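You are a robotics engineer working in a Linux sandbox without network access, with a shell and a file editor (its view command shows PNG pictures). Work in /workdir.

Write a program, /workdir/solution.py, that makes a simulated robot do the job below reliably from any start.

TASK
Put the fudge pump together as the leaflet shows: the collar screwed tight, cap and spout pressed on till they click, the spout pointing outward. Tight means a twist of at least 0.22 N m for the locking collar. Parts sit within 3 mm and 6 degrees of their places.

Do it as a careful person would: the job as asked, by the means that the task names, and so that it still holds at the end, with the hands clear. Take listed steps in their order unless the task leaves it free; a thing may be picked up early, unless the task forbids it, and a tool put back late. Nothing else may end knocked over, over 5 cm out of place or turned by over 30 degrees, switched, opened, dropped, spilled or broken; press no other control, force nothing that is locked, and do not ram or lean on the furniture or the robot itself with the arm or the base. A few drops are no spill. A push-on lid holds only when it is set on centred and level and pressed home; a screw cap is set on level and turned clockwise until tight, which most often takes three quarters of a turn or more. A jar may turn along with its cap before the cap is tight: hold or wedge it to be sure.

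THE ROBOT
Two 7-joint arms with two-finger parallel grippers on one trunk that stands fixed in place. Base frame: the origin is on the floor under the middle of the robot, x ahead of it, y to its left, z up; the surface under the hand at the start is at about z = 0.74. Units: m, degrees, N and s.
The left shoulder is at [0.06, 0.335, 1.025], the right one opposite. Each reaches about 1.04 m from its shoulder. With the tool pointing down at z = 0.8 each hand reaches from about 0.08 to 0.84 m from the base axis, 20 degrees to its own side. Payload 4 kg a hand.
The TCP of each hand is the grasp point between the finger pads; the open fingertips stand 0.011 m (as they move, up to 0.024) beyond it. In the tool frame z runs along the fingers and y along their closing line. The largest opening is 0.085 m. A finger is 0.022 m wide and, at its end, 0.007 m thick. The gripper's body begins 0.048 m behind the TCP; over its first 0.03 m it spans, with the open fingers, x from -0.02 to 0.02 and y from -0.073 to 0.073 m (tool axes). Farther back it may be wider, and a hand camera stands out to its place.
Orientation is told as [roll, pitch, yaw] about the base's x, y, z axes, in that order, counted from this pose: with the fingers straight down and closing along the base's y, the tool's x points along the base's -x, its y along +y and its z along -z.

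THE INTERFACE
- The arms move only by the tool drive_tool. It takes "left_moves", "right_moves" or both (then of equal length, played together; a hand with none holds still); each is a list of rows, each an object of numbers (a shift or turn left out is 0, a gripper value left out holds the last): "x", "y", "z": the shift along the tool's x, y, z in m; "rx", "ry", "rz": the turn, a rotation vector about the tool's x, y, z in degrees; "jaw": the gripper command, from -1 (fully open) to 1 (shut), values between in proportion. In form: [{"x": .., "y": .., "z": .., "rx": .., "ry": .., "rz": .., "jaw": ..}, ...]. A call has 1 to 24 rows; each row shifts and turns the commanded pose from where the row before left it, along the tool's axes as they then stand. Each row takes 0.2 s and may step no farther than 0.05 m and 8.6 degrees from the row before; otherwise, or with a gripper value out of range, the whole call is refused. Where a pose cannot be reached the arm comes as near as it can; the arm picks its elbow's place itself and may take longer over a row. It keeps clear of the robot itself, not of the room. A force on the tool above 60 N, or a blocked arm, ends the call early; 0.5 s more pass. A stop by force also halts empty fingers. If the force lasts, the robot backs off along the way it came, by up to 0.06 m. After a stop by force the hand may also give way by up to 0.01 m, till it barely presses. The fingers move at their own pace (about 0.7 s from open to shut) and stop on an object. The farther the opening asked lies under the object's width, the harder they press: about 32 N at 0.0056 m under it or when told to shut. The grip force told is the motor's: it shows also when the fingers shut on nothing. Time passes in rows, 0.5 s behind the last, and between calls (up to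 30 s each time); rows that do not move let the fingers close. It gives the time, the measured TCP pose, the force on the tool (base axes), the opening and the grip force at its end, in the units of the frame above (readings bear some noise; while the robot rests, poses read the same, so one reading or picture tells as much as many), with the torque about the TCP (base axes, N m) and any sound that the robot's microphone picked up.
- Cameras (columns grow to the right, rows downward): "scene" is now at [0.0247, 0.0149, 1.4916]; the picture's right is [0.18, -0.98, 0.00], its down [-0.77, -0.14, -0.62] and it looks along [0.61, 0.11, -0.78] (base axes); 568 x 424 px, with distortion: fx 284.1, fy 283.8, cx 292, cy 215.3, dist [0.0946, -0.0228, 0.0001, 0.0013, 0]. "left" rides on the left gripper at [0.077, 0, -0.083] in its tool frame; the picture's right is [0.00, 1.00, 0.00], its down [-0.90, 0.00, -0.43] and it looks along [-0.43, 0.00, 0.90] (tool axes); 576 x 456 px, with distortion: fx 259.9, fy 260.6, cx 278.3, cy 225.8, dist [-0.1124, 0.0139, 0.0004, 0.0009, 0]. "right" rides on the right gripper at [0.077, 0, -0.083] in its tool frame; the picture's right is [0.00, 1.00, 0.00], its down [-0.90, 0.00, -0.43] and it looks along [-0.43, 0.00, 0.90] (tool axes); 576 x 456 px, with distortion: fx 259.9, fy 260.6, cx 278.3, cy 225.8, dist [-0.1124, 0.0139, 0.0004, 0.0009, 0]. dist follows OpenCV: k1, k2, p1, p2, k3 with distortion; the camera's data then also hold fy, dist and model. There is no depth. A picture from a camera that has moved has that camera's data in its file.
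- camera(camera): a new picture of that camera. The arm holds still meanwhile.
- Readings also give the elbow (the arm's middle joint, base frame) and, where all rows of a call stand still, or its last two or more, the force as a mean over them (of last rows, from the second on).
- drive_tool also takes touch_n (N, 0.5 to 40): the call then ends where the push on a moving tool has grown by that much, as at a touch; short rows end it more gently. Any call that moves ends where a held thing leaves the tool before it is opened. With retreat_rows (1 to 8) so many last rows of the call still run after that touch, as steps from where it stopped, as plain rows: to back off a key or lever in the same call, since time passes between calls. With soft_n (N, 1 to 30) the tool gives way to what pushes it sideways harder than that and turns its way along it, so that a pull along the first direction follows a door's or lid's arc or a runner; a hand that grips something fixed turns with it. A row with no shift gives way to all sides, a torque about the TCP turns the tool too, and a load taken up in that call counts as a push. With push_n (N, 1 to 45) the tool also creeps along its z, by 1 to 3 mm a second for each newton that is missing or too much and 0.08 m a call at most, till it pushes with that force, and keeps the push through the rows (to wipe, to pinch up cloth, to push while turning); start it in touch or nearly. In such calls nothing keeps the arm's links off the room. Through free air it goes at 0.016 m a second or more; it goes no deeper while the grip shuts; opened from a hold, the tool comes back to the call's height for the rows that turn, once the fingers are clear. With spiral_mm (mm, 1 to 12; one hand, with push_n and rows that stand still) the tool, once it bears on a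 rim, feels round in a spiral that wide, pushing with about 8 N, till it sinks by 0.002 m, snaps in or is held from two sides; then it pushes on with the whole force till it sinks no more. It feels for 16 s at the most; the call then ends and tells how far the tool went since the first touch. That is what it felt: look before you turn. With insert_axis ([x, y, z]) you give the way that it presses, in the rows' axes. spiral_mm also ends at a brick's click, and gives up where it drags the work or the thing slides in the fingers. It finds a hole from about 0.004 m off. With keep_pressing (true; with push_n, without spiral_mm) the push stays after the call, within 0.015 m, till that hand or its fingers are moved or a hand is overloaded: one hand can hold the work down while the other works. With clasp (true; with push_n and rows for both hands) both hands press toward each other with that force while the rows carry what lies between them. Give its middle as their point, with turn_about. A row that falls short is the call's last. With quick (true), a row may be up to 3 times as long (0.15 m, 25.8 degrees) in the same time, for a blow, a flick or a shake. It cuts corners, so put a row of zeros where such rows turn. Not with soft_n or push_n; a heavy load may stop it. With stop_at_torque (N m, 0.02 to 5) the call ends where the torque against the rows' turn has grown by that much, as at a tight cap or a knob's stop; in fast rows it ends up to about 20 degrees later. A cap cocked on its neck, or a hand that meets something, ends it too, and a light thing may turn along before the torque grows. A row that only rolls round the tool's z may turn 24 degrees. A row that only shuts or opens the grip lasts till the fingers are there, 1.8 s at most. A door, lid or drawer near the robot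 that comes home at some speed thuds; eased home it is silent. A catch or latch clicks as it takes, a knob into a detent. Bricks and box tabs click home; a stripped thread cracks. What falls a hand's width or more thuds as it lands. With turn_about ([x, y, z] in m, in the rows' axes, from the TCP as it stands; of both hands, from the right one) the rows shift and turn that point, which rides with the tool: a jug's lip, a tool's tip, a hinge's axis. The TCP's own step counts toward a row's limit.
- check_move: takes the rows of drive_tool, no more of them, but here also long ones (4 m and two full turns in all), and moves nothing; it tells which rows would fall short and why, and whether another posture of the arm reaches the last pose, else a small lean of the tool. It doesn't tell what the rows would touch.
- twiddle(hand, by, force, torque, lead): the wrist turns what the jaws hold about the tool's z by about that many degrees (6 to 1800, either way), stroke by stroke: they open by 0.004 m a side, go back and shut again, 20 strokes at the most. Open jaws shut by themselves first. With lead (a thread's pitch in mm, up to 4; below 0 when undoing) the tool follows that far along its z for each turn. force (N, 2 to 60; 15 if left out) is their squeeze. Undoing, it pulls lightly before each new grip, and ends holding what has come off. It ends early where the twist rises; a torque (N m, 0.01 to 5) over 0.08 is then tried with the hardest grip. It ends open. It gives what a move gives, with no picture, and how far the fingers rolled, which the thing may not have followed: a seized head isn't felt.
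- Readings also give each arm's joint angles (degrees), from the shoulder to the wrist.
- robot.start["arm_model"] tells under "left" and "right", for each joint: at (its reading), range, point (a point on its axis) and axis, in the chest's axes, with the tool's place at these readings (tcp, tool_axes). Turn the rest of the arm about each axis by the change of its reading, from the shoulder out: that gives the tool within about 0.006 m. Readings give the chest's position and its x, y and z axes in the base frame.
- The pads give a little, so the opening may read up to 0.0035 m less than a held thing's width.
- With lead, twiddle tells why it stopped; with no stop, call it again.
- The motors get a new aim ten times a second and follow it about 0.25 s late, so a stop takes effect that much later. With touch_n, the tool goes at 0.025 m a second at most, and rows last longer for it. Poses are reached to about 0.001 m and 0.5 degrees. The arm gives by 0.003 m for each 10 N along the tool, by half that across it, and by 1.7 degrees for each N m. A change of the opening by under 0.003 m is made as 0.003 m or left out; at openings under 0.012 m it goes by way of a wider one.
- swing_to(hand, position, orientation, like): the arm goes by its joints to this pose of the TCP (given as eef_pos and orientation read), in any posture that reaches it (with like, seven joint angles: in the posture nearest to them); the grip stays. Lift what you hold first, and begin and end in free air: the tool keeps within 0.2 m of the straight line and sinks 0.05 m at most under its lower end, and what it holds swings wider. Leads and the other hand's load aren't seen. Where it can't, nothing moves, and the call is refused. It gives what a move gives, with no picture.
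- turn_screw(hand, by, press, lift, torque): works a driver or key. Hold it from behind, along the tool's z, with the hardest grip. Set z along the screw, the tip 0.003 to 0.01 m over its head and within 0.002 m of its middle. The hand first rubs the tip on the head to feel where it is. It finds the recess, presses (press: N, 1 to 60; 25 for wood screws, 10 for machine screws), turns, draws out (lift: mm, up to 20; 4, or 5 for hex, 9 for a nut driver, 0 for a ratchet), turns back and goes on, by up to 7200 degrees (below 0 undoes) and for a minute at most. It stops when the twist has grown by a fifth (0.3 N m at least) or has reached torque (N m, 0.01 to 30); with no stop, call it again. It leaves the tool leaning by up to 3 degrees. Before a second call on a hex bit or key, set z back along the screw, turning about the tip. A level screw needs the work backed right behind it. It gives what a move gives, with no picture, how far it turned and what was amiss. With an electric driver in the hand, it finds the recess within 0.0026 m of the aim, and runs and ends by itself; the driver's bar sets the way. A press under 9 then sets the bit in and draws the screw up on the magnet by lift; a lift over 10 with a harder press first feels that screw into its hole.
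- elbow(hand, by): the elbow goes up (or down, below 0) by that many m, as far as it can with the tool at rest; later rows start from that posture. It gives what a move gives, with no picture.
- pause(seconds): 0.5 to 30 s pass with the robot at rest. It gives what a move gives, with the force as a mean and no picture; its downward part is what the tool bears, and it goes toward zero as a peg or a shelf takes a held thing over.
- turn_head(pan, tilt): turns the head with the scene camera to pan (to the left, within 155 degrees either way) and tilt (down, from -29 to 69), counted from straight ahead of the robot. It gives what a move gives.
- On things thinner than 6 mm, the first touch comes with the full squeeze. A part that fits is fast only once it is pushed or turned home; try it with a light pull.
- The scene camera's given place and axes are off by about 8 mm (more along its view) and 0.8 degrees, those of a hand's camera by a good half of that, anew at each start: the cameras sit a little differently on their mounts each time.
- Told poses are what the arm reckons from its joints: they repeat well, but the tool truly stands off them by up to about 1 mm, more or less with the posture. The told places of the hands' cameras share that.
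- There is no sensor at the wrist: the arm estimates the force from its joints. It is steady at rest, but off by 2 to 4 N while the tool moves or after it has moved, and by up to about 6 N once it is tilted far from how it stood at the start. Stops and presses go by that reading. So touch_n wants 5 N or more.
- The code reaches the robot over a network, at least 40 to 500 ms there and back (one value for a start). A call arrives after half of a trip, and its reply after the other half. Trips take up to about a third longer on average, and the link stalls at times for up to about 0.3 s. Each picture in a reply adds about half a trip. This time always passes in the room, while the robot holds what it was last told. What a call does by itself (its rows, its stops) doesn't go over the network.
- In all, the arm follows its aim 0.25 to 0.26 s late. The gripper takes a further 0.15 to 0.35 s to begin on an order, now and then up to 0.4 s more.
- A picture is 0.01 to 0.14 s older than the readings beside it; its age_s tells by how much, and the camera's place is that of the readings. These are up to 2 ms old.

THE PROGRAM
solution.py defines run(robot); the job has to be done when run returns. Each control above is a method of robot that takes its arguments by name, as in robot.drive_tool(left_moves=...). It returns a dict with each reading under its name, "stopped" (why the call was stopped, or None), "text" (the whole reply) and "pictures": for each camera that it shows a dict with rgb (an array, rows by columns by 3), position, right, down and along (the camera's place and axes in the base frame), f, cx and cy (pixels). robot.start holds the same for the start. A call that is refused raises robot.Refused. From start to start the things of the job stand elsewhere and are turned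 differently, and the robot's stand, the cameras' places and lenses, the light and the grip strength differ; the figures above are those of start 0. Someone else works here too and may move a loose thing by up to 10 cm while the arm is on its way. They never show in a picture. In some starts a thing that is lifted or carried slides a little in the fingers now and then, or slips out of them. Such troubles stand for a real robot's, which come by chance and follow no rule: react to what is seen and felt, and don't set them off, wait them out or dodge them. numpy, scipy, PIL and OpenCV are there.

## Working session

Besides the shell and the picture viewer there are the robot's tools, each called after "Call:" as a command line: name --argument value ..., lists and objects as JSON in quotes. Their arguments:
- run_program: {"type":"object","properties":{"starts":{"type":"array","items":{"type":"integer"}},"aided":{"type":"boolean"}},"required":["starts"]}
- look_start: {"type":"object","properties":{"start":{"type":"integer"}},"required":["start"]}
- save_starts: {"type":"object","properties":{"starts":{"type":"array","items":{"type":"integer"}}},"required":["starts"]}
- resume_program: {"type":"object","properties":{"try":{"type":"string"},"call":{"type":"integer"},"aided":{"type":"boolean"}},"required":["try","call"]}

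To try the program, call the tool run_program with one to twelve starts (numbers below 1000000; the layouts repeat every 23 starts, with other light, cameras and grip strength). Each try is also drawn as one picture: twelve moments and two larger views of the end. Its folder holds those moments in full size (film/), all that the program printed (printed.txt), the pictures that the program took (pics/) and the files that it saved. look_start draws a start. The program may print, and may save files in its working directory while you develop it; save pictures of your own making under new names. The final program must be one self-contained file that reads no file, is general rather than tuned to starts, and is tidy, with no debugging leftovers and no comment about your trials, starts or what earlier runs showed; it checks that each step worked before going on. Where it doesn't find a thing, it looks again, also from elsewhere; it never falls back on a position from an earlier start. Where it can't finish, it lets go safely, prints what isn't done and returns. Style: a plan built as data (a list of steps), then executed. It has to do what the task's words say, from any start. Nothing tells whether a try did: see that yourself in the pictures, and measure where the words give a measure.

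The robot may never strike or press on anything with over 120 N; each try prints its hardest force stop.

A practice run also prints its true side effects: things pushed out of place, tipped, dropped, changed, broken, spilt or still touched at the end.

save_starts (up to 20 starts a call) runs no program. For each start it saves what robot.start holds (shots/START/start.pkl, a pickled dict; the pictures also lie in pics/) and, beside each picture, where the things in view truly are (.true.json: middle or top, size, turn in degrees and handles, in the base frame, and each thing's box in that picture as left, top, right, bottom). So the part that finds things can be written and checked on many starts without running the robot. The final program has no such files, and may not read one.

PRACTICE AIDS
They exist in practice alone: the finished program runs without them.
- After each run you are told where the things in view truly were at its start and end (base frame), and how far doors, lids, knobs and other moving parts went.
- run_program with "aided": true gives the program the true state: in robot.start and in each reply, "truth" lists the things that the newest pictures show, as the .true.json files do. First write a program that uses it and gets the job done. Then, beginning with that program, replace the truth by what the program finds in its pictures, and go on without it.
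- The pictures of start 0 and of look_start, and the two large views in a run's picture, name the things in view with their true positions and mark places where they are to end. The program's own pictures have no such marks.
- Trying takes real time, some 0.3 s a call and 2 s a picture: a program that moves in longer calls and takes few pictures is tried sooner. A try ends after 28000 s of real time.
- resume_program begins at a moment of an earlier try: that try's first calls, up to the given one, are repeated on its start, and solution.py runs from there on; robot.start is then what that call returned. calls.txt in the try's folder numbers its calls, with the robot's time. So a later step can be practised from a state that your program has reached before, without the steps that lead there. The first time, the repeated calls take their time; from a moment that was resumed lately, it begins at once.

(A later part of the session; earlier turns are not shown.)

```bash
cd /workdir && cat src/20_vision* src/25_search*
```

```text
# ---------------------------------------------------------------- seeing

MOUNT = frame(np.array([[0, 1, 0], [-0.9032, 0, -0.4293], [-0.4293, 0, 0.9032]]).T, (0.077, 0, -0.083))
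FINGER_EDGES = MM * np.array([
    [7.55, -42.6, 11, -4.62, -42.6, 11], [-11, -42.6, 5.07, -11, -42.6, -25.08],
    [11.58, -42.64, 10.46, 0.35, -42.47, 10.9], [17.32, -33.28, -62.64, 17.35, -38.42, -56.61],
    [12.36, -71.61, -53.29, 12.14, -73.03, -44.11], [10.51, -7.97, -48.69, 10.71, -2.62, -50.2],
    [7.08, -55.78, -22.16, 6.87, -55.89, -10.24], [7.54, -67.7, -34.19, 7.46, -62.29, -32.24],
    [-11.23, -61.23, -42.13, -11.84, -60.15, -53.25]]).reshape(-1, 2, 3)


def blurred(image, sigma):
    return cv2.GaussianBlur(image, (0, 0), sigma)


def gradients(image):
    return [cv2.Sobel(image, -1, *order, scale=1 / 8) for order in ((1, 0), (0, 1))]


def grown(mask, by):
    return cv2.dilate(mask.astype(np.uint8), cv2.getStructuringElement(cv2.MORPH_ELLIPSE, (2 * by + 1,) * 2)) > 0


def sampled(image, pixels):
    """Bilinear samples of an image at complex pixel places (a two-dimensional array)."""
    return cv2.remap(image, pixels.real.astype("f"), pixels.imag.astype("f"), cv2.INTER_LINEAR)


class Lens:
    """Projection from a camera's frame to pixels, as complex numbers: column + row * j."""

    def __init__(self, picture):
        self.focus = (picture["f"], picture.get("fy", picture["f"]))
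        self.centre = complex(picture["cx"], picture["cy"])
        self.distortion = [float(k) for k in picture.get("dist", [0] * 5)]

    def pixels(self, points):
        k1, k2, p1, p2, k3 = self.distortion
        depth = np.maximum(points[..., 2], 0.005)
        x, y = np.clip(points[..., 0] / depth, -3, 3), np.clip(points[..., 1] / depth, -3, 3)
        r2 = x * x + y * y
        scale = 1 + r2 * (k1 + r2 * (k2 + r2 * k3)) + 2 * (p1 * y + p2 * x)
        return self.focus[0] * (x * scale + p2 * r2) + 1j * self.focus[1] * (y * scale + p1 * r2) + self.centre

    def edges(self, points, tangents):
        """Pixels of edge samples, and the edges' unit normals there."""
        pixels = self.pixels(points)
        along = self.pixels(points + 1e-4 * tangents) - pixels
        return pixels, -1j * along / (np.abs(along) + 1e-12)

    def slopes(self, points, normals, pivot):
        """How far edge samples move along their normals as the thing shifts and turns about pivot."""
        pixels = self.pixels(points)
        slope = np.stack([((self.pixels(points + 1e-5 * axis) - pixels) / (normals + 1e-12)).real / 1e-5
                          for axis in (X, Y, Z)], 1)
        return slope, np.cross(points - pivot, slope)


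def calibrated_mount(pictures):
    """The camera's pose in the tool frame, from the outline of the open fingers in its pictures."""
    lens = Lens(pictures[0])
    grey = np.median([picture["rgb"].mean(2) for picture in pictures], 0).astype("f")
    ends = np.r_[FINGER_EDGES, FINGER_EDGES[:, ::-1] * (1, -1, 1)]
    points = np.linspace(ends[:, 0], ends[:, 1], 10, axis=1).reshape(-1, 3)
    tangents = np.repeat(unit(ends[:, 1] - ends[:, 0]), 10, 0)
    offsets = np.array(list(product(range(-12, 13), range(-12, 13), range(-15, 16, 3)))) * MM
    pixels, normals = lens.edges(carry(inverse(MOUNT), points[1::3]) + offsets[:, None], tangents[1::3] @ MOUNT[:3, :3])
    soft = blurred(np.log(grey + 10), 2)
    contrast = np.tanh(sampled(soft, pixels + 4 * normals) - sampled(soft, pixels - 4 * normals)).mean(1)
    seen, grey = shift(offsets[np.argmax(contrast)]) @ inverse(MOUNT), blurred(grey, 0.7)
    drift = np.zeros(6)
    for reach in (8, 6, 4, 3, 2.5, 2.5):
        local = carry(seen, points)
        pixels, normals = lens.edges(local, tangents @ seen[:3, :3].T)
        steps = np.arange(-reach, reach + 0.1, 0.25)
        rise = np.subtract(*[sampled(grey, pixels[:, None] + normals[:, None] * (steps + d)) for d in (0.75, -0.75)])
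        peak, top = rise.argmax(1), rise.max(1)
        mass = np.maximum(rise - 0.6 * top[:, None], 0) * (np.abs(steps - steps[peak, None]) < 1.6)
        good = (top > 12) & (np.abs(steps[peak]) < reach) & (pixels.real > 3) & (pixels.imag < len(grey) - 4)
        step = robust_step(np.hstack(lens.slopes(local, normals, np.zeros(3))), mass @ steps / (mass.sum(1) + 1e-9),
                           good / 0.4 ** 2, reach / 8, np.repeat([0.006, 0.006], 3), drift)
        seen, drift = frame(turn(step[3:], np.degrees(1)), step[:3]) @ seen, drift + step
    return inverse(seen)


def robust_step(slopes, misses, weights, scale, sigmas, drift):
    """The pose change that best closes the misses, with outliers played down and a prior on the total drift."""
    step, prior = np.zeros(6), np.diag(1 / np.square(sigmas))
    for slack in (4, 2, 1, 1, 1):
        weighted = slopes.T * (weights / (1 + ((misses - slopes @ step) / (scale * slack)) ** 2))
        step = np.linalg.solve(weighted @ slopes + prior, weighted @ misses - prior @ drift)
    return step


class View:
    """One picture of a hand camera, with its place and its edge maps. Maps are kept as 16-bit fixed-point numbers."""
    COLOURS = ("teal", "yellow", "plain", "dark")
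    LEVEL, ONE = 64, 8192

    def __init__(self, picture, tool, mount, opening):
        self.lens, self.tool, self.pose = Lens(picture), tool, tool @ mount
        image = blurred(picture["rgb"].astype("f"), 0.7)
        dx, dy = gradients(image)
        xx, yy, xy = (blurred((a * b).mean(2), 0.7) for a, b in ((dx, dx), (dy, dy), (dx, dy)))
        self.faint = max(3.0, 2.5 * float(np.sqrt(np.median(xx + yy))))
        self.image = np.int16(self.LEVEL * image)
        self.grain = np.int16(self.ONE * np.dstack([xx - yy, 2 * xy]) / (xx + yy + self.faint ** 2)[..., None])
        red, green, blue = np.moveaxis(image, 2, 0)
        teal = (red < 0.7 * green) & (blue > 0.7 * green)
        yellow = (blue < 0.5 * green) & (red > 0.9 * green) & (red > 70)
        masks = [teal, yellow, ~teal & ~yellow, ~grown(image.max(2) > 95, 2)]
        self.flags = np.packbits(np.dstack(masks + list(map(grown, masks, (2, 2, 2, 5)))), 2, "little")[..., 0]
        self.hand = self.covered([carry(tool, piece) for piece in hand_pieces(opening)], 4)
        self.hand[[0, 1, -2, -1]] = self.hand[:, [0, 1, -2, -1]] = True
        self.free, self.maps = ~self.hand, {}

    def coloured(self, colour, nearly=False):
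        """The free pixels that have a colour, or that lie next to it."""
        return self.free & (self.flags & 1 << self.COLOURS.index(colour) + 4 * nearly > 0)

    def covered(self, hulls, margin):
        mask = np.zeros_like(self.flags)
        for hull in hulls:
            local = carry(inverse(self.pose), hull)
            pixels = self.lens.pixels(local[3 * local[:, 2] > np.abs(local[:, :2]).max(1)])
            if len(pixels) > 2:
                cv2.fillConvexPoly(mask, cv2.convexHull(np.int32(np.round(np.c_[pixels.real, pixels.imag]))), 1)
        return grown(mask, margin)

    def exclude(self, things):
        """From now on, pay no heed to what these things cover."""
        hulls = [carry(thing.pose, hull) for thing in things for hull in thing.shape.hulls]
        self.free, self.maps = ~self.hand & ~self.covered(hulls, 2), {}
        return self

    def at(self, image, pixels):
        rows, columns = image.shape[:2]
        return image[np.clip(pixels.imag + 0.5, 0, rows - 1).astype(int),
                     np.clip(pixels.real + 0.5, 0, columns - 1).astype(int)]

    def shows(self, points):
        """The share of the points that the picture has a free view of."""
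        local = carry(inverse(self.pose), points)
        return float(np.mean(self.at(self.free, self.lens.pixels(local)) & (local[:, 2] > 0.05)))

    def sparkle(self):
        """How strongly edges of all directions meet at each pixel, as they do on small shiny things."""
        green = self.image[..., 1] / np.float32(self.LEVEL)
        dx, dy = (slope / (green + 20) * self.coloured("plain") for slope in gradients(green))
        xx, yy, xy = (blurred(a * b, 3) for a, b in ((dx, dx), (dy, dy), (dx, dy)))
        least = np.maximum(xx + yy - np.hypot(xx - yy, 2 * xy), 0)
        return least / (least + 0.04 ** 2)

    def evidence(self, colour, blur):
        """Per pixel: edge direction (two channels), presence of such a thing, and whether the pixel counts."""
        if colour not in self.maps:
            hint = np.int16(self.ONE * (self.sparkle() if colour == "plain" else self.coloured(colour)))
            self.maps = {colour: np.dstack([self.grain * self.coloured(colour, True)[..., None], hint])}
        if blur not in self.maps:
            soft = np.dstack([blurred(self.maps[colour], blur), np.full(self.free.shape, self.ONE, np.int16)])
            self.maps = {colour: self.maps[colour], blur: soft * self.free[..., None]}
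        return self.maps[blur]

    def probe(self, shape, pose, reach):
        """Slopes, misses and weights of a shape's edges against the nearest edges in the picture."""
        relative = inverse(self.pose) @ pose
        points, tangents = shape.outline(inverse(relative)[:3, 3])
        points = carry(relative, points)
        pixels, normals = self.lens.edges(points, tangents @ relative[:3, :3].T)
        free = self.at(self.free, pixels)
        if not free.any():
            return np.zeros((0, 3)), np.zeros((0, 3)), np.zeros(0), np.zeros(0)
        points, pixels, normals = points[free], pixels[free], normals[free]
        steps = np.arange(-reach - 1.5, reach + 1.6, 0.5)
        left, mid, right = (sampled(self.image, pixels[:, None] + normals[:, None] * (steps + aside)) / self.LEVEL
                            for aside in (-1j, 0, 1j))
        profile, steps = (left + 2 * mid + right) / 4, steps[3:-3]
        across, along = (np.sqrt((change ** 2).mean(2)) / 2
                         for change in (profile[:, 4:] - profile[:, :-4], (right - left)[:, 3:-3]))
        before, here, after = across[:, :-2], across[:, 1:-1], across[:, 2:]
        usable = self.at(self.coloured(shape.colour, True), pixels[:, None] + normals[:, None] * steps)
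        peaks = (here > before) & (here >= after) & (here > 1.5 * along) & usable
        best = np.argmax(peaks * np.sqrt(here) * np.exp(-(steps / reach) ** 2), 1)
        before, here, after, found = (a[np.arange(len(best)), best] for a in (before, here, after, peaks))
        misses = steps[best] + 0.25 * np.clip((after - before) / (2 * here - before - after + 1e-6), -1, 1)
        slopes = self.lens.slopes(points, normals, np.zeros(3))[0] @ self.pose[:3, :3].T
        return slopes, carry(self.pose, points), misses, found * here ** 2 / (here ** 2 + self.faint ** 2)


def likeness(shape, poses, views, blur, count=128):
    """How well a shape's outline matches the pictures, for many poses at once: 0 by chance, 1 at best."""
    total, seen = np.zeros(len(poses)), np.zeros(len(poses))
    middles = carry(poses, shape.edges[:, :3].mean(0, keepdims=True))[:, 0]
    for view in views:
        evidence = view.evidence(shape.colour, blur)
        centre = view.lens.pixels(carry(inverse(view.pose), middles))
        inside = np.flatnonzero((np.abs(centre.real - view.lens.centre.real) < 380)
                                & (np.abs(centre.imag - view.lens.centre.imag) < 320))
        for chunk in np.array_split(inside, len(inside) // 2000 + 1) if len(inside) else ():
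            relative = (inverse(view.pose) @ poses[chunk]).astype("f")
            samples = shape.sketch(-(relative[:, None, :3, 3] @ relative[:, :3, :3])[:, 0], count)
            points = carry(relative, samples[..., :3])
            tangents = samples[..., 3:] @ np.swapaxes(relative[:, :3, :3], 1, 2)
            u, v = (tangents[..., k] * points[..., 2] - points[..., k] * tangents[..., 2] for k in (0, 1))
            found = sampled(evidence, view.lens.pixels(points)) / np.float32(view.ONE)
            match = (found[..., 0] * (v * v - u * u) - found[..., 1] * 2 * u * v) / (u * u + v * v + 1e-12)
            total[chunk] += (match + shape.sparkle * found[..., 2]).mean(1)
            seen[chunk] += found[..., 3].mean(1)
    return total / (seen + 0.25 * len(views) ** 0.5)


def refined(shape, pose, views, sigmas, pivot, axes=np.eye(3)):
    """The pose that lays a shape's edges on those in the pictures; sigmas (mm, degrees) say how far it may go."""
    sigmas, drift = np.r_[np.multiply(sigmas[:3], MM), np.radians(sigmas[3:])], np.zeros(6)
    axes = np.kron(np.eye(2), axes)
    for reach in (4, 3, 2, 2, 1.5):
        slopes, points, misses, weights = map(np.concatenate, zip(*[view.probe(shape, pose, reach) for view in views]))
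        slopes = np.c_[slopes, np.cross(points - carry(pose, pivot[None]), slopes)] @ axes
        step = robust_step(slopes, misses, weights / 2, reach / 3, sigmas, drift)
        pose, drift = nudged(pose, axes @ step, pivot), drift + step
    return pose


# ---------------------------------------------------------------- finding things

@dataclass(eq=False)
class Handle:
    """A round stretch by which a part can be held; in mm and degrees."""
    width: float
    span: tuple              # its lower and upper end
    lows: tuple              # heights to try for the pads' lowest corner
    lean: float = None       # the lean of the hand that suits the pump best; none: only for moving the part aside
    rests: tuple = (0,)      # tilts of the stretch at which the part can be set down, the best first
    bearings: tuple = ()     # the sides from which to take it, the best first; none: from any side
    foot: tuple = (0, 0, 0)  # where its heights count from, in the part's frame
    pitch: float = 0         # how far it is turned from the part's z toward its x

    @property
    def pose(self):
        return frame(turn(Y, self.pitch), np.multiply(self.foot, MM))

    @property
    def middle(self):
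        return carry(self.pose, np.mean(self.span) * MM * Z[None])[0]

    def fits(self, opening):
        return abs(opening - self.width * MM) < 4 * MM

    def squared(self, held):
        """The part's pose in the tool frame once the pads have centred this stretch between them."""
        axis, middle = (held @ self.pose)[:3, 2], carry(held, self.middle[None])[0]
        rotation = aligned(axis, unit(axis * (1, 0, 1))) @ held[:3, :3]
        return frame(rotation, middle * (1, 0, 1) - rotation @ self.middle)


@dataclass
class Goal:
    """Poses that will do for a part, their costs, and from how far above it comes down."""
    poses: np.ndarray
    costs: np.ndarray
    rise: float


@dataclass(frozen=True)
class Seat:
    """Where a part goes, in the frame of the pump's body; in mm and degrees."""
    x: float
    home: float              # height of its foot in the finished pump
    mouths: tuple            # heights at which it has to be threaded in or on
    let_go: float = None     # height at which the hand leaves it, if not at home
    drops: bool = False      # it falls from there, into the body
    click: float = 0         # force that presses it home as it is set on, in N
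    sure: float = 0.3        # the likeness from which it counts as seen there
    play: float = 3          # how high over home it may be seen
    feel: bool = True        # it may be rubbed round on a rim to find its way
    yaws: tuple = tuple(range(0, 360, 15))
    yaw_cost: float = 0

    @property
    def end(self):
        return self.home if self.let_go is None else self.let_go

    @property
    def snag(self):
        """A part that stops this far short, in m, bears on a rim."""
        return np.clip((self.mouths[-1] - self.end) / 2, 3.5, 8) * MM

    def local(self, height, yaw=0):
        return shift(np.array([self.x, 0, height]) * MM) @ spin(yaw)


@dataclass(eq=False)
class Thing:
    """A thing on the table: how to search for it, how to hold it, and where it was last seen."""
    name: str
    shape: Shape
    anchor: tuple            # its most telling point, in mm
    tilts: tuple = ()        # how it may lie besides upright, as turns about its x
    rolls: int = 1           # headings to try about its own z
    grid: float = 3.0        # search step in mm
    facing: float = 180      # how far its x may point from straight ahead
    sure: float = 0.22       # the likeness from which it counts as seen
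    handles: tuple = ()
    seat: Seat = None
    round: bool = True       # turning it about its z changes nothing that matters
    flips: bool = False      # either end may be up
    gripped: Shape = None    # how it looks between the fingers, if not as on the table
    pose: np.ndarray = None
    clicked: bool = False
    vain: tuple = ()         # places where it seemed to be, but was not to be had

    @property
    def pivot(self):
        return np.multiply(self.anchor, MM)

    @property
    def place(self):
        return carry(self.pose, self.pivot[None])[0]

    def forget(self):
        self.vain, self.pose = (*self.vain, self.place), None

    def rests(self):
        """Poses in which it may rest with its anchor over the origin."""
        rolled = turn(Z, np.arange(self.rolls) * 360 / self.rolls)
        rotations = list(rolled)
        for angle in self.tilts:
            if 0 < angle < 20:
                rotations += [turn(turn(Z, way) @ X, angle) @ roll for way in range(0, 360, 60) for roll in rolled]
            else:
                ways = max(self.rolls, int(np.ptp(self.shape.skin[:, 2]) / MM / 3) + 4)
                rotations += list(turn(Z, np.arange(ways) * 360 / ways) @ turn(X, angle))
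        rotations = np.array([rotation for rotation in rotations if abs(heading(rotation[:, 0])) <= self.facing])
        places = -rotations @ self.pivot
        places[:, 2] = -(rotations @ self.shape.skin.T)[:, 2].min(1)
        return frame(rotations, places)


def presence(thing, points, views):
    """How much the pictures hint at such a thing around points, in the fainter views that show them."""
    levels = np.full((len(views), len(points)), np.nan)
    for level, view in zip(levels, views):
        pixels = view.lens.pixels(carry(inverse(view.pose), points))
        found = view.at(view.evidence(thing.shape.colour, thing.grid ** 2 / 2), pixels)
        level[:] = np.where(found[:, 3] > 0, found[:, 2] / view.ONE, np.nan)
    levels, counts = np.sort(levels, 0), np.isfinite(levels).sum(0)
    return np.where(counts >= min(2, len(views)), levels[np.maximum(counts - 1, 0) // 3, np.arange(len(points))], 0)


def distinct(poses, scores, pivot, count, apart):
    """The best poses, no two of them alike."""
    order = np.argsort(-scores)[:4000]
    marks = carry(poses[order], np.array([pivot, pivot + 0.02 * Z])).reshape(len(order), -1)
    chosen, left = [], np.ones(len(order), bool)
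    while left.any() and len(chosen) < count:
        chosen.append(np.argmax(left))
        left &= np.linalg.norm(marks - marks[chosen[-1]], axis=1) > apart
    return poses[order[chosen]]


def climbed(shape, poses, views, sigmas, blurs, pivot, axes=np.eye(3), stiffness=0.0):
    """Each pose moved uphill in likeness by ever finer random steps, and its likeness there."""
    random, drift = np.random.default_rng(0), np.zeros((len(poses), 1, 6))
    scales = np.r_[np.multiply(sigmas[:3], MM), np.radians(sigmas[3:])][:, None] * np.kron(np.eye(2), axes.T)
    for size, blur in zip(np.geomspace(1, 0.15, len(blurs)), blurs):
        steps = random.normal(size=(40, 6)) * size
        trials = drift + np.r_[steps, -steps]
        scores = likeness(shape, nudged(poses[:, None], trials @ scales, pivot).reshape(-1, 4, 4), views, blur, 64)
        losses = stiffness * (trials ** 2).sum(2) - scores.reshape(len(poses), -1)
        drift = np.take_along_axis(trials, np.argsort(losses, 1)[:, :8, None], 1).mean(1, keepdims=True)
    poses = nudged(poses, drift[:, 0] @ scales, pivot)
    return poses, likeness(shape, poses, views, blurs[-1])


def searched(thing, views, area, floor):
    """Likely poses of a thing resting in the area (low and high corner), and their likeness."""
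    places = np.stack(np.meshgrid(*[np.arange(a, b, thing.grid * MM) for a, b in zip(*area)]), -1).reshape(-1, 2)
    places, rests = np.c_[places, floor(places)], thing.rests()
    heights = carry(rests, thing.pivot[None])[:, 0, 2].round(2)
    shape, pivot, blur = thing.shape, thing.pivot, 0.7 * thing.grid

    def best_of(poses):
        return distinct(poses, likeness(shape, poses, views, blur, 32), pivot, 12, 3 * thing.grid * MM)

    poses = []
    for height in np.unique(heights):
        hints, these = presence(thing, places + height * Z, views), rests[heights == height]
        seeds = np.argsort(-hints)[:min(6000, 120000 // len(these), (hints > 0.01).sum())]
        if len(seeds):
            poses.append(best_of((shift(places[seeds])[:, None] @ these).reshape(-1, 4, 4)))
    if not poses:
        return np.zeros((0, 4, 4)), np.zeros(0)
    poses = best_of(np.concatenate(poses))
    swing = min(2 * np.degrees(thing.grid * MM / np.linalg.norm(shape.skin - pivot, axis=1).max()), 12)
    step, tipping, blurs = 0.8 * thing.grid, swing * bool(thing.tilts), np.repeat([blur, blur, 1.4, 1.0], 3)
    flat, flat_scores = climbed(shape, poses, views, (step, step, 0, 0, 0, swing), blurs, pivot)
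    free, free_scores = climbed(shape, poses, views, (step, step, step, tipping, tipping, swing), blurs, pivot)
    lowest = carry(free, shape.skin)[..., 2].min(1)
    afloat = np.maximum(TABLE - 2 * MM - lowest, 0) + np.maximum(lowest - floor(free[:, :2, 3]) - 1.5 * BOARD, 0)
    square = np.where(tilt(flat).round() % 90 == 0, 1.1, 1)
    return np.r_[flat, free], np.r_[flat_scores * square, free_scores - 20 * afloat]


def unspun(old, new, pivot):
    """The pose nearest to the old one that has the new one's axis and place."""
    rotation = aligned(old[:3, 2], new[:3, 2]) @ old[:3, :3]
    return frame(rotation, carry(new, pivot[None])[0] - rotation @ pivot)


class Scene:
    """What stands where."""
    AREA = np.array([(0.33, -0.55), (0.92, 0.62)])

    def __init__(self, things):
        self.named = {thing.name: thing for thing in things}
        self.pump = self.named["body"]
        self.things = list(things)

    def known(self, skip=()):
        return [thing for thing in self.things if thing.pose is not None and thing not in skip]

    def floor(self, places, skip=()):
        """Height of the table, of a board, or of the pump's foot or cover at places."""
        heights = np.full(len(places), TABLE)
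        for thing, level in product(self.known(skip), (TABLE + BOARD, TABLE + 103 * MM)):
            if thing.shape.colour == "teal" or thing is self.pump:
                under = carry(inverse(thing.pose), np.c_[places, np.full(len(places), level - 1.5 * MM)])
                inside = thing.shape.distance(under) < 0
                heights[inside] = np.maximum(heights[inside], level)
        return heights

    def clearance(self, spheres, skip=()):
        """The least gap between each set of spheres and the table, the trunk or a thing; exact up to 30 mm."""
        centres, radii = spheres.reshape(-1, 4)[:, :3], spheres.reshape(-1, 4)[:, 3]
        gaps = np.minimum(centres[:, 2] - TABLE, np.hypot(centres[:, 0], centres[:, 1]) - 0.16) - radii
        for thing in self.known(skip):
            skin, near = carry(thing.pose, thing.shape.skin), np.arange(len(gaps))
            for k in (2, 1, 0):
                beyond = np.abs(centres[near, k] - (skin[:, k].min() + skin[:, k].max()) / 2) - np.ptp(skin[:, k]) / 2
                near = near[beyond < radii[near] + 0.03]
            distances = thing.shape.distance(carry(inverse(thing.pose), centres[near]))
            gaps[near] = np.minimum(gaps[near], distances - radii[near])
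        return gaps.reshape(spheres.shape[:-1]).min(-1)

    def room(self, tools, spheres, skip=()):
        """The clearance of spheres that ride with the tool, at each of its poses."""
        chunks = np.array_split(tools.reshape(-1, 4, 4), tools.size // 6400 + 1)
        gaps = [self.clearance(placed(chunk, spheres), skip) for chunk in chunks]
        return np.concatenate(gaps).reshape(tools.shape[:-2])

    def only(self, thing, views):
        """The views, with all other things but the boards masked."""
        others = [other for other in self.known([thing]) if other.shape.colour != "teal"]
        return [view.exclude(others) for view in views]

    def overlap(self, thing, pose):
        """How deep a thing would cut into another at that pose."""
        skin = carry(pose, thing.shape.skin)
        return max([-other.shape.distance(carry(inverse(other.pose), skin)).min() for other in self.known([thing])
                    if other.shape.colour != "teal"] + [0])

    def find(self, thing, views, nearby=False):
        """Searches the table, or only around the thing's last place; tells whether it was found."""
        areas = thing.place[:2] + np.multiply.outer((0.02, 0.14), [(-1, -1), (1, 1)]) if nearby else [self.AREA]
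        masked, floor = self.only(thing, views), lambda places: self.floor(places, [thing])
        poses, scores = map(np.concatenate, zip(*[searched(thing, masked, area, floor) for area in areas]))
        scores = scores - [60 * max(self.overlap(thing, pose) - 1.5 * MM, 0) for pose in poses]
        poses, scores = poses[scores >= thing.sure], scores[scores >= thing.sure]
        if len(poses):
            for place in thing.vain:
                scores -= 0.15 * (np.linalg.norm(carry(poses, thing.pivot[None])[:, 0] - place, axis=1) < 0.015)
            thing.pose = poses[scores.argmax()]
            self.refit(thing, views)
        return bool(len(poses))

    def refit(self, thing, views):
        """Corrects a thing's pose by a few millimetres at most."""
        flat = tilt(thing.pose) < 0.3
        sigmas = (2, 2, 0.3, 0.01, 0.01, 2) if flat else (2, 2, 1.5, 3, 3, 3)
        thing.pose = refined(thing.shape, thing.pose, self.only(thing, views), sigmas, thing.pivot)

    def gone(self, thing, views):
        """Whether the views show the thing's place, and not the thing."""
        views = [view for view in self.only(thing, views) if view.shows(carry(thing.pose, thing.shape.skin)) > 0.7]
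        return bool(views) and likeness(thing.shape, thing.pose[None], views, 2.5)[0] < 0.4 * thing.sure

    def update(self, views, skip=()):
        """Follows whatever has been moved; tells whether anything was."""
        places = {thing: thing.place for thing in self.known(skip) if self.gone(thing, views)}
        for thing in places:
            self.find(thing, views, nearby=True)
        return any(np.linalg.norm(thing.place - place) > 6 * MM for thing, place in places.items())
```

```bash
cd /workdir && cat src/30_arm* src/40_planning*
```

```text
# ---------------------------------------------------------------- the arms

SLACK = 12 * MM       # how much wider than a handle the fingers open
STANDOFF = 45 * MM    # how far the hand stands back before and after a grasp


class Setback(Exception):
    """Something did not go as it should; the step may be tried again."""


def backed(tool, by):
    return tool @ shift(-by * Z)


def raised(pose, by):
    return shift(by * Z) @ pose


def row(by, twist):
    return dict(zip(("x", "y", "z", "rx", "ry", "rz"), map(float, (*by, *twist))))


class Arm:
    """One arm: its readings, its kinematics and its plain motions."""
    DOWN = np.diag([-1.0, 1, -1])
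    SWIVELS = (0, 35, -35)
    MARGINS = np.array([10, 6, 10, 5, 10, 3, 10])

    def __init__(self, robot, side):
        self.robot, self.side, self.reply = robot, side, robot.start
        model = robot.start["arm_model"][side]
        chest = frame(np.array(robot.start["chest axes"]).T, robot.start["chest position"])
        self.at = np.array(model["at"])
        self.low, self.high = np.array(model["range"]).T + np.outer((1, -1), self.MARGINS)
        self.low[5] = 5
        self.points, self.axes = carry(chest, np.array(model["point"])), unit(model["axis"] @ chest[:3, :3].T)
        self.tool = chest @ frame(np.array(model["tool_axes"]).T, model["tcp"])
        self.shoulder = self.points[1]
        self.mount, self.parked, self.sounds = MOUNT, False, ""
        self.load, self.handle, self.held, self.misses = None, None, None, 0

    def read(self, name):
        return np.array(self.reply[f"{self.side}_{name}"], float)

    @property
    def pose(self):
        axes = Rotation.from_euler("xyz", self.read("orientation"), degrees=True).as_matrix() @ self.DOWN
        return frame(axes, self.read("eef_pos"))

    @property
    def joints(self):
        return self.read("joint angles")

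    @property
    def opening(self):
        return float(self.read("gripper_width"))

    def forward(self, joints):
        """Tool poses, joint places and joint axes for rows of joint angles."""
        rotation, offset = np.tile(np.eye(3), (len(joints), 1, 1)), np.zeros((len(joints), 3))
        points, axes = [], []
        for point, axis, angle in zip(self.points, self.axes, (joints - self.at).T):
            points.append(rotation @ point + offset)
            axes.append(rotation @ axis)
            rotation = rotation @ turn(axis, angle)
            offset = points[-1] - rotation @ point
        return frame(rotation, offset) @ self.tool, np.stack(points, 1), np.stack(axes, 1)

    def solve(self, tools, swivel):
        """Elbow-up joint angles for tool poses at a given roll of the upper arm, and how awkward they are."""
        joints = np.tile([0.0, 45, swivel, 65, 0, 65, 0], (len(tools), 1))
        joints[:, 0] = heading(tools[:, :3, 3] - 0.31 * tools[:, :3, 2] - self.shoulder) * self.axes[0, 2]
        busy, reached = np.arange(len(tools)), np.zeros(len(tools), bool)
        for _ in range(25):
            now, points, axes = self.forward(joints[busy])
            twist = Rotation.from_matrix(tools[busy, :3, :3] @ np.swapaxes(now[:, :3, :3], 1, 2)).as_rotvec()
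            error = np.c_[tools[busy, :3, 3] - now[:, :3, 3], 0.25 * twist]
            slopes = np.concatenate([np.cross(axes, now[:, None, :3, 3] - points), 0.25 * axes], 2)
            slopes[:, 2] = 0
            step = np.linalg.solve(slopes @ np.swapaxes(slopes, 1, 2) + 2e-4 * np.eye(7), slopes @ error[..., None])
            step = np.degrees(step[..., 0] / np.maximum(np.abs(step).max(1), 1))
            joints[busy] = wrapped(joints[busy] + step)
            joints[:, 1::2] = np.clip(joints[:, 1::2], self.low[1::2], self.high[1::2])
            reached[busy] = np.linalg.norm(error, axis=1) < 0.3 * MM
            busy = busy[~reached[busy]]
            if not len(busy):
                break
        room = np.minimum(joints - self.low, self.high - joints)
        cost = (np.maximum(1 - room / 22, 0) ** 2).sum(1) * 2 + abs(swivel) / 100
        return joints, np.where(reached & (room >= 0).all(1), cost, np.inf)

    def forearm(self, joints):
        """Spheres (centre and radius) that cover the forearm."""
        points = self.forward(joints)[1]
        centres = np.linspace(points[:, 3], points[:, 5], 5, axis=1)
        return np.concatenate([centres, np.full(centres.shape[:2] + (1,), 0.06)], 2)

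    def bulk(self, margin=2 * MM):
        """Spheres that cover the hand and what it holds, in the tool frame."""
        spheres = hand_spheres(self.opening)
        if self.load:
            skin = carry(self.held, self.load.shape.skin)
            spheres = np.r_[spheres, np.c_[skin, np.full(len(skin), margin)]]
        return spheres

    def call(self, control, **arguments):
        """Runs a control; gives the reason why it stopped early, if it did."""
        try:
            self.reply = getattr(self.robot, control)(**arguments)
        except self.robot.Refused as refusal:
            raise Setback(f"{control} was refused: {refusal}")
        self.sounds += str(self.reply.get("heard") or "")
        return self.reply["stopped"]

    def rest(self):
        self.call("pause", seconds=0.5)

    def drive(self, rows, **options):
        self.parked = False
        for first in range(0, len(rows), 24):
            stop = self.call("drive_tool", **{f"{self.side}_moves": rows[first:first + 24]}, **options)
            if stop:
                return stop

    def glide(self, goal, step=0.02, **options):
        """A straight move to a tool pose, then a rest."""
        change = inverse(self.pose) @ goal
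        twist = Rotation.from_matrix(change[:3, :3]).as_rotvec(degrees=True)
        count = int(max(np.linalg.norm(change[:3, 3]) / step, np.linalg.norm(twist) / 6)) + 1
        shifts = change[:3, 3] / count @ turn(twist, np.arange(count) / count)
        stop = self.drive([row(by, twist / count) for by in shifts], **options)
        self.rest()
        return stop

    def miss(self, goal):
        return float(np.linalg.norm(self.pose[:3, 3] - goal[:3, 3]))

    def reach(self, goal, within=0.6 * MM, **options):
        """A straight move through free air, corrected by the readings."""
        for _ in range(4):
            if self.glide(goal, **options):
                raise Setback("the hand was stopped on its way")
            if self.miss(goal) < within:
                return
        if self.miss(goal) > within + 3 * MM:
            raise Setback("the arm fell short")

    def swing(self, joints, goal=None):
        """A move by the joints, in legs short enough to stay near the straight line."""
        self.parked = False
        legs = int(np.abs(joints - self.joints)[:6].max() / 45) + 1
        way = np.linspace(self.joints, joints, legs + 1)[1:]
        tools = self.forward(way)[0]
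        tools[-1] = tools[-1] if goal is None else goal
        for like, tool in zip(way, tools):
            angles = Rotation.from_matrix(tool[:3, :3] @ self.DOWN).as_euler("xyz", degrees=True)
            if self.call("swing_to", hand=self.side, position=tool[:3, 3].tolist(), orientation=angles.tolist(),
                         like=like.tolist()):
                raise Setback("the arm was stopped on its way")

    def jaw(self, opening):
        self.drive([{"jaw": float(np.clip(1 - 2 * opening / OPEN, -1, 1))}])
        self.rest()

    def open_wide(self):
        if self.opening < OPEN - 2 * MM:
            self.jaw(OPEN)

    def check_load(self):
        if not self.handle.fits(self.opening):
            raise Setback(f"the {self.load.name} has slipped out of the fingers")

    def above(self, tool):
        return self.pose[2, 3] - tool[2, 3]

    def heard_click(self):
        return "snap" in self.sounds or "click" in self.sounds

    def picture(self):
        self.rest()
        return self.robot.camera(camera=self.side)["pictures"][self.side]

    def look(self):
        return View(self.picture(), self.pose, self.mount, self.opening)

    def upthrust(self):
        return self.read("contact_force")[2]

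    def torque(self):
        return self.read("moment")[2]

    def orbit(self, centre, angle, **options):
        """Turns the tool about the vertical through a point."""
        count = int(abs(angle) / 5.2) + 1
        change = inverse(self.pose) @ shift(centre) @ spin(angle / count) @ shift(-centre) @ self.pose
        twist = Rotation.from_matrix(change[:3, :3]).as_rotvec(degrees=True)
        return self.drive([row(change[:3, 3], twist)] * count, **options)

    def feel(self):
        """Feels round for a hole under what the hand holds, and lets it sink."""
        self.drive([{}, {}], push_n=8, spiral_mm=3, insert_axis=(-self.pose[2, :3]).tolist())
        self.rest()

    def press(self, force):
        """Goes straight down till the hand bears so much more."""
        self.glide(raised(self.pose, -force * 1.1 * MM), 1.5 * MM, touch_n=force)

    def ease(self, idle):
        """Takes the push off, till the hand bears no more than it did in free air or begins to rise."""
        for _ in range(6):
            excess, before = self.upthrust() - idle, self.pose
            if excess < 3:
                break
            self.glide(raised(before, excess / 1.8 * MM))
            if excess < 6 and self.above(before) > 0.5 * MM:
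                break

    def release(self, idle):
        """Lets the load go where it rests, and draws the hand back."""
        self.ease(idle)
        self.load.pose = self.pose @ self.held
        self.jaw(self.handle.width * MM + SLACK)
        self.load = None
        self.glide(backed(self.pose, STANDOFF), 0.01)
# ---------------------------------------------------------------- choosing poses and ways

HOVER = 14 * MM       # how high over a mouth a part arrives
CRUISE = 0.88         # nothing that stands loose on the table is this high
LEANS = (0, 12, 24, 35, 45, 60, 75, 82, 90, *range(105, 346, 15))


@dataclass
class Choice:
    """One way to do something with an arm."""
    cost: float = np.inf
    arm: Arm = None
    swivel: float = 0
    tool: np.ndarray = None
    index: int = 0


def cheapest(choices):
    return min(choices, key=lambda choice: choice.cost, default=Choice())


def holds(handle):
    """Tool poses that hold a handle from bearing 0, with their costs."""
    tip, axis = fingertip(handle.width * MM), np.outer(np.linspace(*handle.span, 16), Z) * MM
    lean, low, back = np.array(list(product(LEANS, handle.lows, (0, 4, 7, -3))), float).T
    height = low + 11 * (np.abs(np.cos(np.radians(lean))) + np.abs(np.sin(np.radians(lean))))
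    tools = backed(frame(leaning(0, lean), np.c_[-back, 0 * back, height] * MM), tip - 11 * MM)
    x, _, z = np.moveaxis(carry(inverse(tools), axis), 2, 0)
    purchase = np.clip(np.min([11 * MM - np.abs(x), tip - z, z - tip + 37 * MM], 0), 0, 5 * MM).sum(1)
    purchase /= purchase.max()
    unhandy = 4 if handle.lean is None else np.abs(wrapped(lean - handle.lean)) / 12
    costs = np.minimum(unhandy, 4) + np.abs(back) / 5 + 3 * (1 - purchase)
    return tools[purchase > 0.3], costs[purchase > 0.3]


def stood_back(tools):
    """Poses from which the camera sees what lies under the held part."""
    return shift(-0.045 * (tools[..., :3, 0] + tools[..., :3, 2]) * (1, 1, 0)) @ tools


class Planner:
    def __init__(self, scene, arms):
        self.scene, self.arms = scene, arms
        self.random, self.whim = np.random.default_rng(0), 0.0

    def whims(self, count):
        """Random costs, so that a step that is tried again is tried differently."""
        return self.whim * self.random.random(count)

    def crowding(self, tools, opening, skip=()):
        """The cost of coming to tool poses with the fingers so far open: infinite if the hand would touch."""
        hand = hand_spheres(opening)
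        costs = np.where(self.scene.room(tools, hand, skip) >= 0, 0, np.inf)
        free = tools[costs == 0]
        way = np.array([backed(free, 0.008), backed(free, 0.02), backed(free, STANDOFF)])
        astray = shift(3 * MM * np.array([X, -X, Y, -Y]))[:, None] @ free
        gaps = self.scene.room(np.r_[way, astray], hand, skip)
        costs[costs == 0] = np.where(gaps[:3].min(0) >= 0, np.maximum(-gaps[3:].min(0), 0) / MM * 1.5, np.inf)
        return costs + self.whims(len(tools))

    def options(self, arms, stations, costs, skip=()):
        """For each arm and each tool pose of the first station, the best way through all stations."""
        usable, choices = np.flatnonzero(np.isfinite(costs)), []
        for arm in arms if len(usable) else ():
            totals = []
            for swivel in arm.SWIVELS:
                joints, awkward = map(np.array, zip(*[arm.solve(station[usable], swivel) for station in stations]))
                smooth = np.abs(np.diff(joints, axis=0)).max(axis=(0, 2), initial=0) < 90
                gaps = np.min([self.scene.clearance(arm.forearm(way), skip) for way in joints], 0)
                total = costs[usable] + awkward.max(0) + 40 * np.maximum(0.07 - gaps, 0)
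                totals.append(np.where(smooth & (gaps > 0.022), total, np.inf))
            choices += [Choice(total.min(), arm, arm.SWIVELS[total.argmin()], stations[0][k], k)
                        for k, total in zip(usable, np.transpose(totals)) if np.isfinite(total.min())]
        return choices

    def seat_goal(self, part, *_):
        seat = part.seat
        poses = self.scene.pump.pose @ seat.local(seat.end, seat.yaws)
        return Goal(poses, seat.yaw_cost * np.abs(seat.yaws), (seat.mouths[0] - seat.end) * MM + HOVER)

    def table_goal(self, part, handle, held):
        """Ways to rest a held part on free places of the table."""
        axis = (held @ handle.pose)[:3, 2]
        lean = np.degrees(np.arctan2(axis[0], -axis[2]))
        leans = [(wrapped(lean + side * rest), 2 * rank) for rank, rest in enumerate(handle.rests) for side in (1, -1)]
        lean, unsteady = min(leans, key=lambda option: option[1] + 10 * (not -50 < option[0] < 60))
        poses = frame(leaning(np.arange(0, 360, 30), lean)) @ held
        skins = carry(poses, part.shape.skin)
        middles = (skins.min(1) + skins.max(1)) / 2
        middles[:, 2] = skins[..., 2].min(1)
        radius = np.linalg.norm((skins[0] - middles[0])[:, :2], axis=1).max()
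        places = np.array(list(product(np.arange(0.39 + radius, 0.7, 0.02), np.arange(-0.4, 0.5, 0.02), [TABLE])))
        spokes = turn(Z, np.arange(0, 360, 15)) @ X
        costs = 5 * np.linalg.norm(places[:, :2] - (0.5, self.scene.pump.pose[1, 3]), axis=1)
        for reach, height, cost in ((radius / 3, 0.012, 50), (radius, 0.012, 50), (radius + 0.02, 0.012, 2),
                                    (radius + 0.05, 0.06, 2), (radius + 0.07, 0.11, 2)):
            ring = places[:, None] + reach * spokes + height * Z
            costs += cost * (self.scene.clearance(np.dstack([ring, np.full(ring.shape[:2], 0.011)]), [part]) < 0)
        best = np.argsort(costs + self.whims(len(costs)))[:3]
        poses = shift(places[best, None] - middles) @ poses
        return Goal(poses.reshape(-1, 4, 4), np.repeat(costs[best], len(middles)) + unsteady, 0.04)

    def placing(self, arm, part, handle, held, goal):
        """The best of a goal's poses for a part that sits so in the hand."""
        tools = goal.poses @ inverse(held)
        costs = goal.costs + self.crowding(tools, handle.width * MM + SLACK, [part])
        over = raised(tools, goal.rise)
        return cheapest(self.options([arm], [backed(tools, STANDOFF), tools, over, stood_back(over)], costs, [part]))

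    def grasps(self, part, handles):
        """Ways to take a part, the best first: choice, handle, the part's pose, and a mark that like grasps share."""
        poses, grasps = [part.pose], []
        if part.flips and tilt(part.pose) > 45:
            poses.append(part.pose @ frame(turn(X, 180), part.shape.skin[:, 2].max() * Z))
        for pose, handle in product(poses, handles):
            forms, costs = holds(handle)
            stretch = pose @ handle.pose
            bearings = np.array(handle.bearings or heading(stretch[2, :3]) + np.arange(0, 360, 15))
            tools = (stretch @ spin(bearings) @ forms[:, None]).reshape(-1, 4, 4)
            costs = np.add.outer(costs, 0.4 * bool(handle.bearings) * np.arange(len(bearings))).ravel()
            steep = np.flatnonzero(tools[:, 2, 2] < -0.55)
            tools, kinds = tools[steep], steep // len(bearings) if part.round else steep
            costs = costs[steep] + self.crowding(tools, handle.width * MM + SLACK) + 2 * np.abs(tools[:, 2, 1])
            grasps += [(choice, handle, pose, (choice.arm, handle, kinds[choice.index]))
                       for choice in self.options(self.arms, [tools, backed(tools, STANDOFF)], costs)]
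        return sorted(grasps, key=lambda grasp: grasp[0].cost)

    def picking(self, part, aside=False):
        """The best grasp from which a part can be brought to its seat, or else aside to a free place."""
        handles = [handle for handle in part.handles if aside or handle.lean is not None]
        best, least, tried = None, np.inf, set()
        for choice, handle, pose, kind in self.grasps(part, handles):
            if choice.cost >= least or len(tried) > (20 if best else 150):
                break
            if kind not in tried:
                tried.add(kind)
                held = inverse(choice.tool) @ pose
                goal = (self.table_goal if aside else self.seat_goal)(part, handle, held)
                total = choice.cost + self.placing(choice.arm, part, handle, held, goal).cost
                if total < least:
                    best, least = (choice, handle, pose), total
        return best

    def viewpoints(self, point, skip, count, straight=False):
        """Places well apart, or straight above a point, from which one hand's camera sees it."""
        arm = min(self.arms, key=lambda arm: np.linalg.norm(arm.shoulder - point) + 0.04 * arm.parked)
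        bearing = heading(point - arm.shoulder)
        offsets = ((0,), (0,)) if straight else ((-0.13, -0.06, 0, 0.04), (-0.07, 0, 0.07))
        lean, ahead, aside, height = np.array(list(product((15, 35, 55), *offsets, (0.995, 1.03, 1.07, 1.11)))).T
        eyes = np.c_[ahead, aside, height] @ turn(Z, bearing).T + point * (1, 1, 0)
        tools = frame(leaning(bearing, lean), eyes) @ shift(-MOUNT[:3, 3])
        sight = carry(inverse(tools @ MOUNT), point[None])[:, 0]
        rays = np.linspace(point + 0.02 * unit(eyes - point), eyes, 30, axis=1)
        blocked = self.scene.clearance(np.dstack([rays, np.full(rays.shape[:2], 0.008)]), skip) < 0
        costs = 15 * (height - 0.995) + (lean - 15) / 30 + 3 * blocked + self.whims(len(tools))
        costs[(sight[:, 1] / sight[:, 2] < -0.3) | (sight[:, 1] / sight[:, 2] > 0.4)] += 4
        costs[self.scene.room(tools, hand_spheres(OPEN)) < 0.02] = np.inf
        choices, chosen = self.options([arm], [tools], costs), []
        while choices and len(chosen) < count:
            chosen.append(min(choices, key=lambda choice: choice.cost + sum(
                40 * max(0.13 - np.linalg.norm(eyes[choice.index] - eyes[other.index]), 0) for other in chosen)))
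        return chosen

    def gaps(self, arm, way):
        """Clearance and lowest point of the arm and its load at rows of joint angles."""
        hand = placed(arm.forward(way)[0], arm.bulk())
        return (self.scene.clearance(np.concatenate([hand, arm.forearm(way)], 1), [arm.load]),
                (hand[..., 2] - hand[..., 3]).min(1))

    def route(self, arm, goal, swivel):
        """Joint angles to pass on the way to a tool pose: up, across, and down."""
        joints, cost = arm.solve(goal[None], swivel)
        if not np.isfinite(cost[0]):
            raise Setback("that place is out of reach")
        ends, tools = np.array([arm.joints, joints[0]]), np.array([arm.pose, goal])
        end_gaps, lowest = self.gaps(arm, ends)
        inward = unit((arm.shoulder - tools[:, :3, 3]) * (1, 1, 0))
        best, most = None, 0
        levels, pulls = CRUISE + np.arange(0, 0.17, 0.03), (0, 0.06, 0.12, 0.2)
        for level, *pull in sorted(product(levels, pulls, pulls), key=sum):
            moves = np.outer(np.maximum(level - lowest, 0), Z) + np.c_[pull] * inward
            vias = np.array([arm.solve(via[None], end[2])[0][0] for via, end in zip(shift(moves) @ tools, ends)])
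            vias = np.clip(ends + wrapped(vias - ends), arm.low, arm.high)
            across = np.linspace(*vias, int(np.abs(vias[1] - vias[0]).max() / 4) + 3)
            gaps, heights = self.gaps(arm, np.r_[np.linspace(ends, vias, 10).reshape(-1, 7), across])
            safe = min((gaps[:20].reshape(-1, 2) - np.minimum(end_gaps - 2 * MM, 5 * MM)).min() * 8 + 5 * MM,
                       gaps[20:].min(), heights[20:].min() - CRUISE + 0.03)
            if safe > most:
                best, most = [*vias, ends[1]], safe
            if safe >= 0.018:
                break
        if best is None:
            raise Setback("there is no free way")
        return best
```

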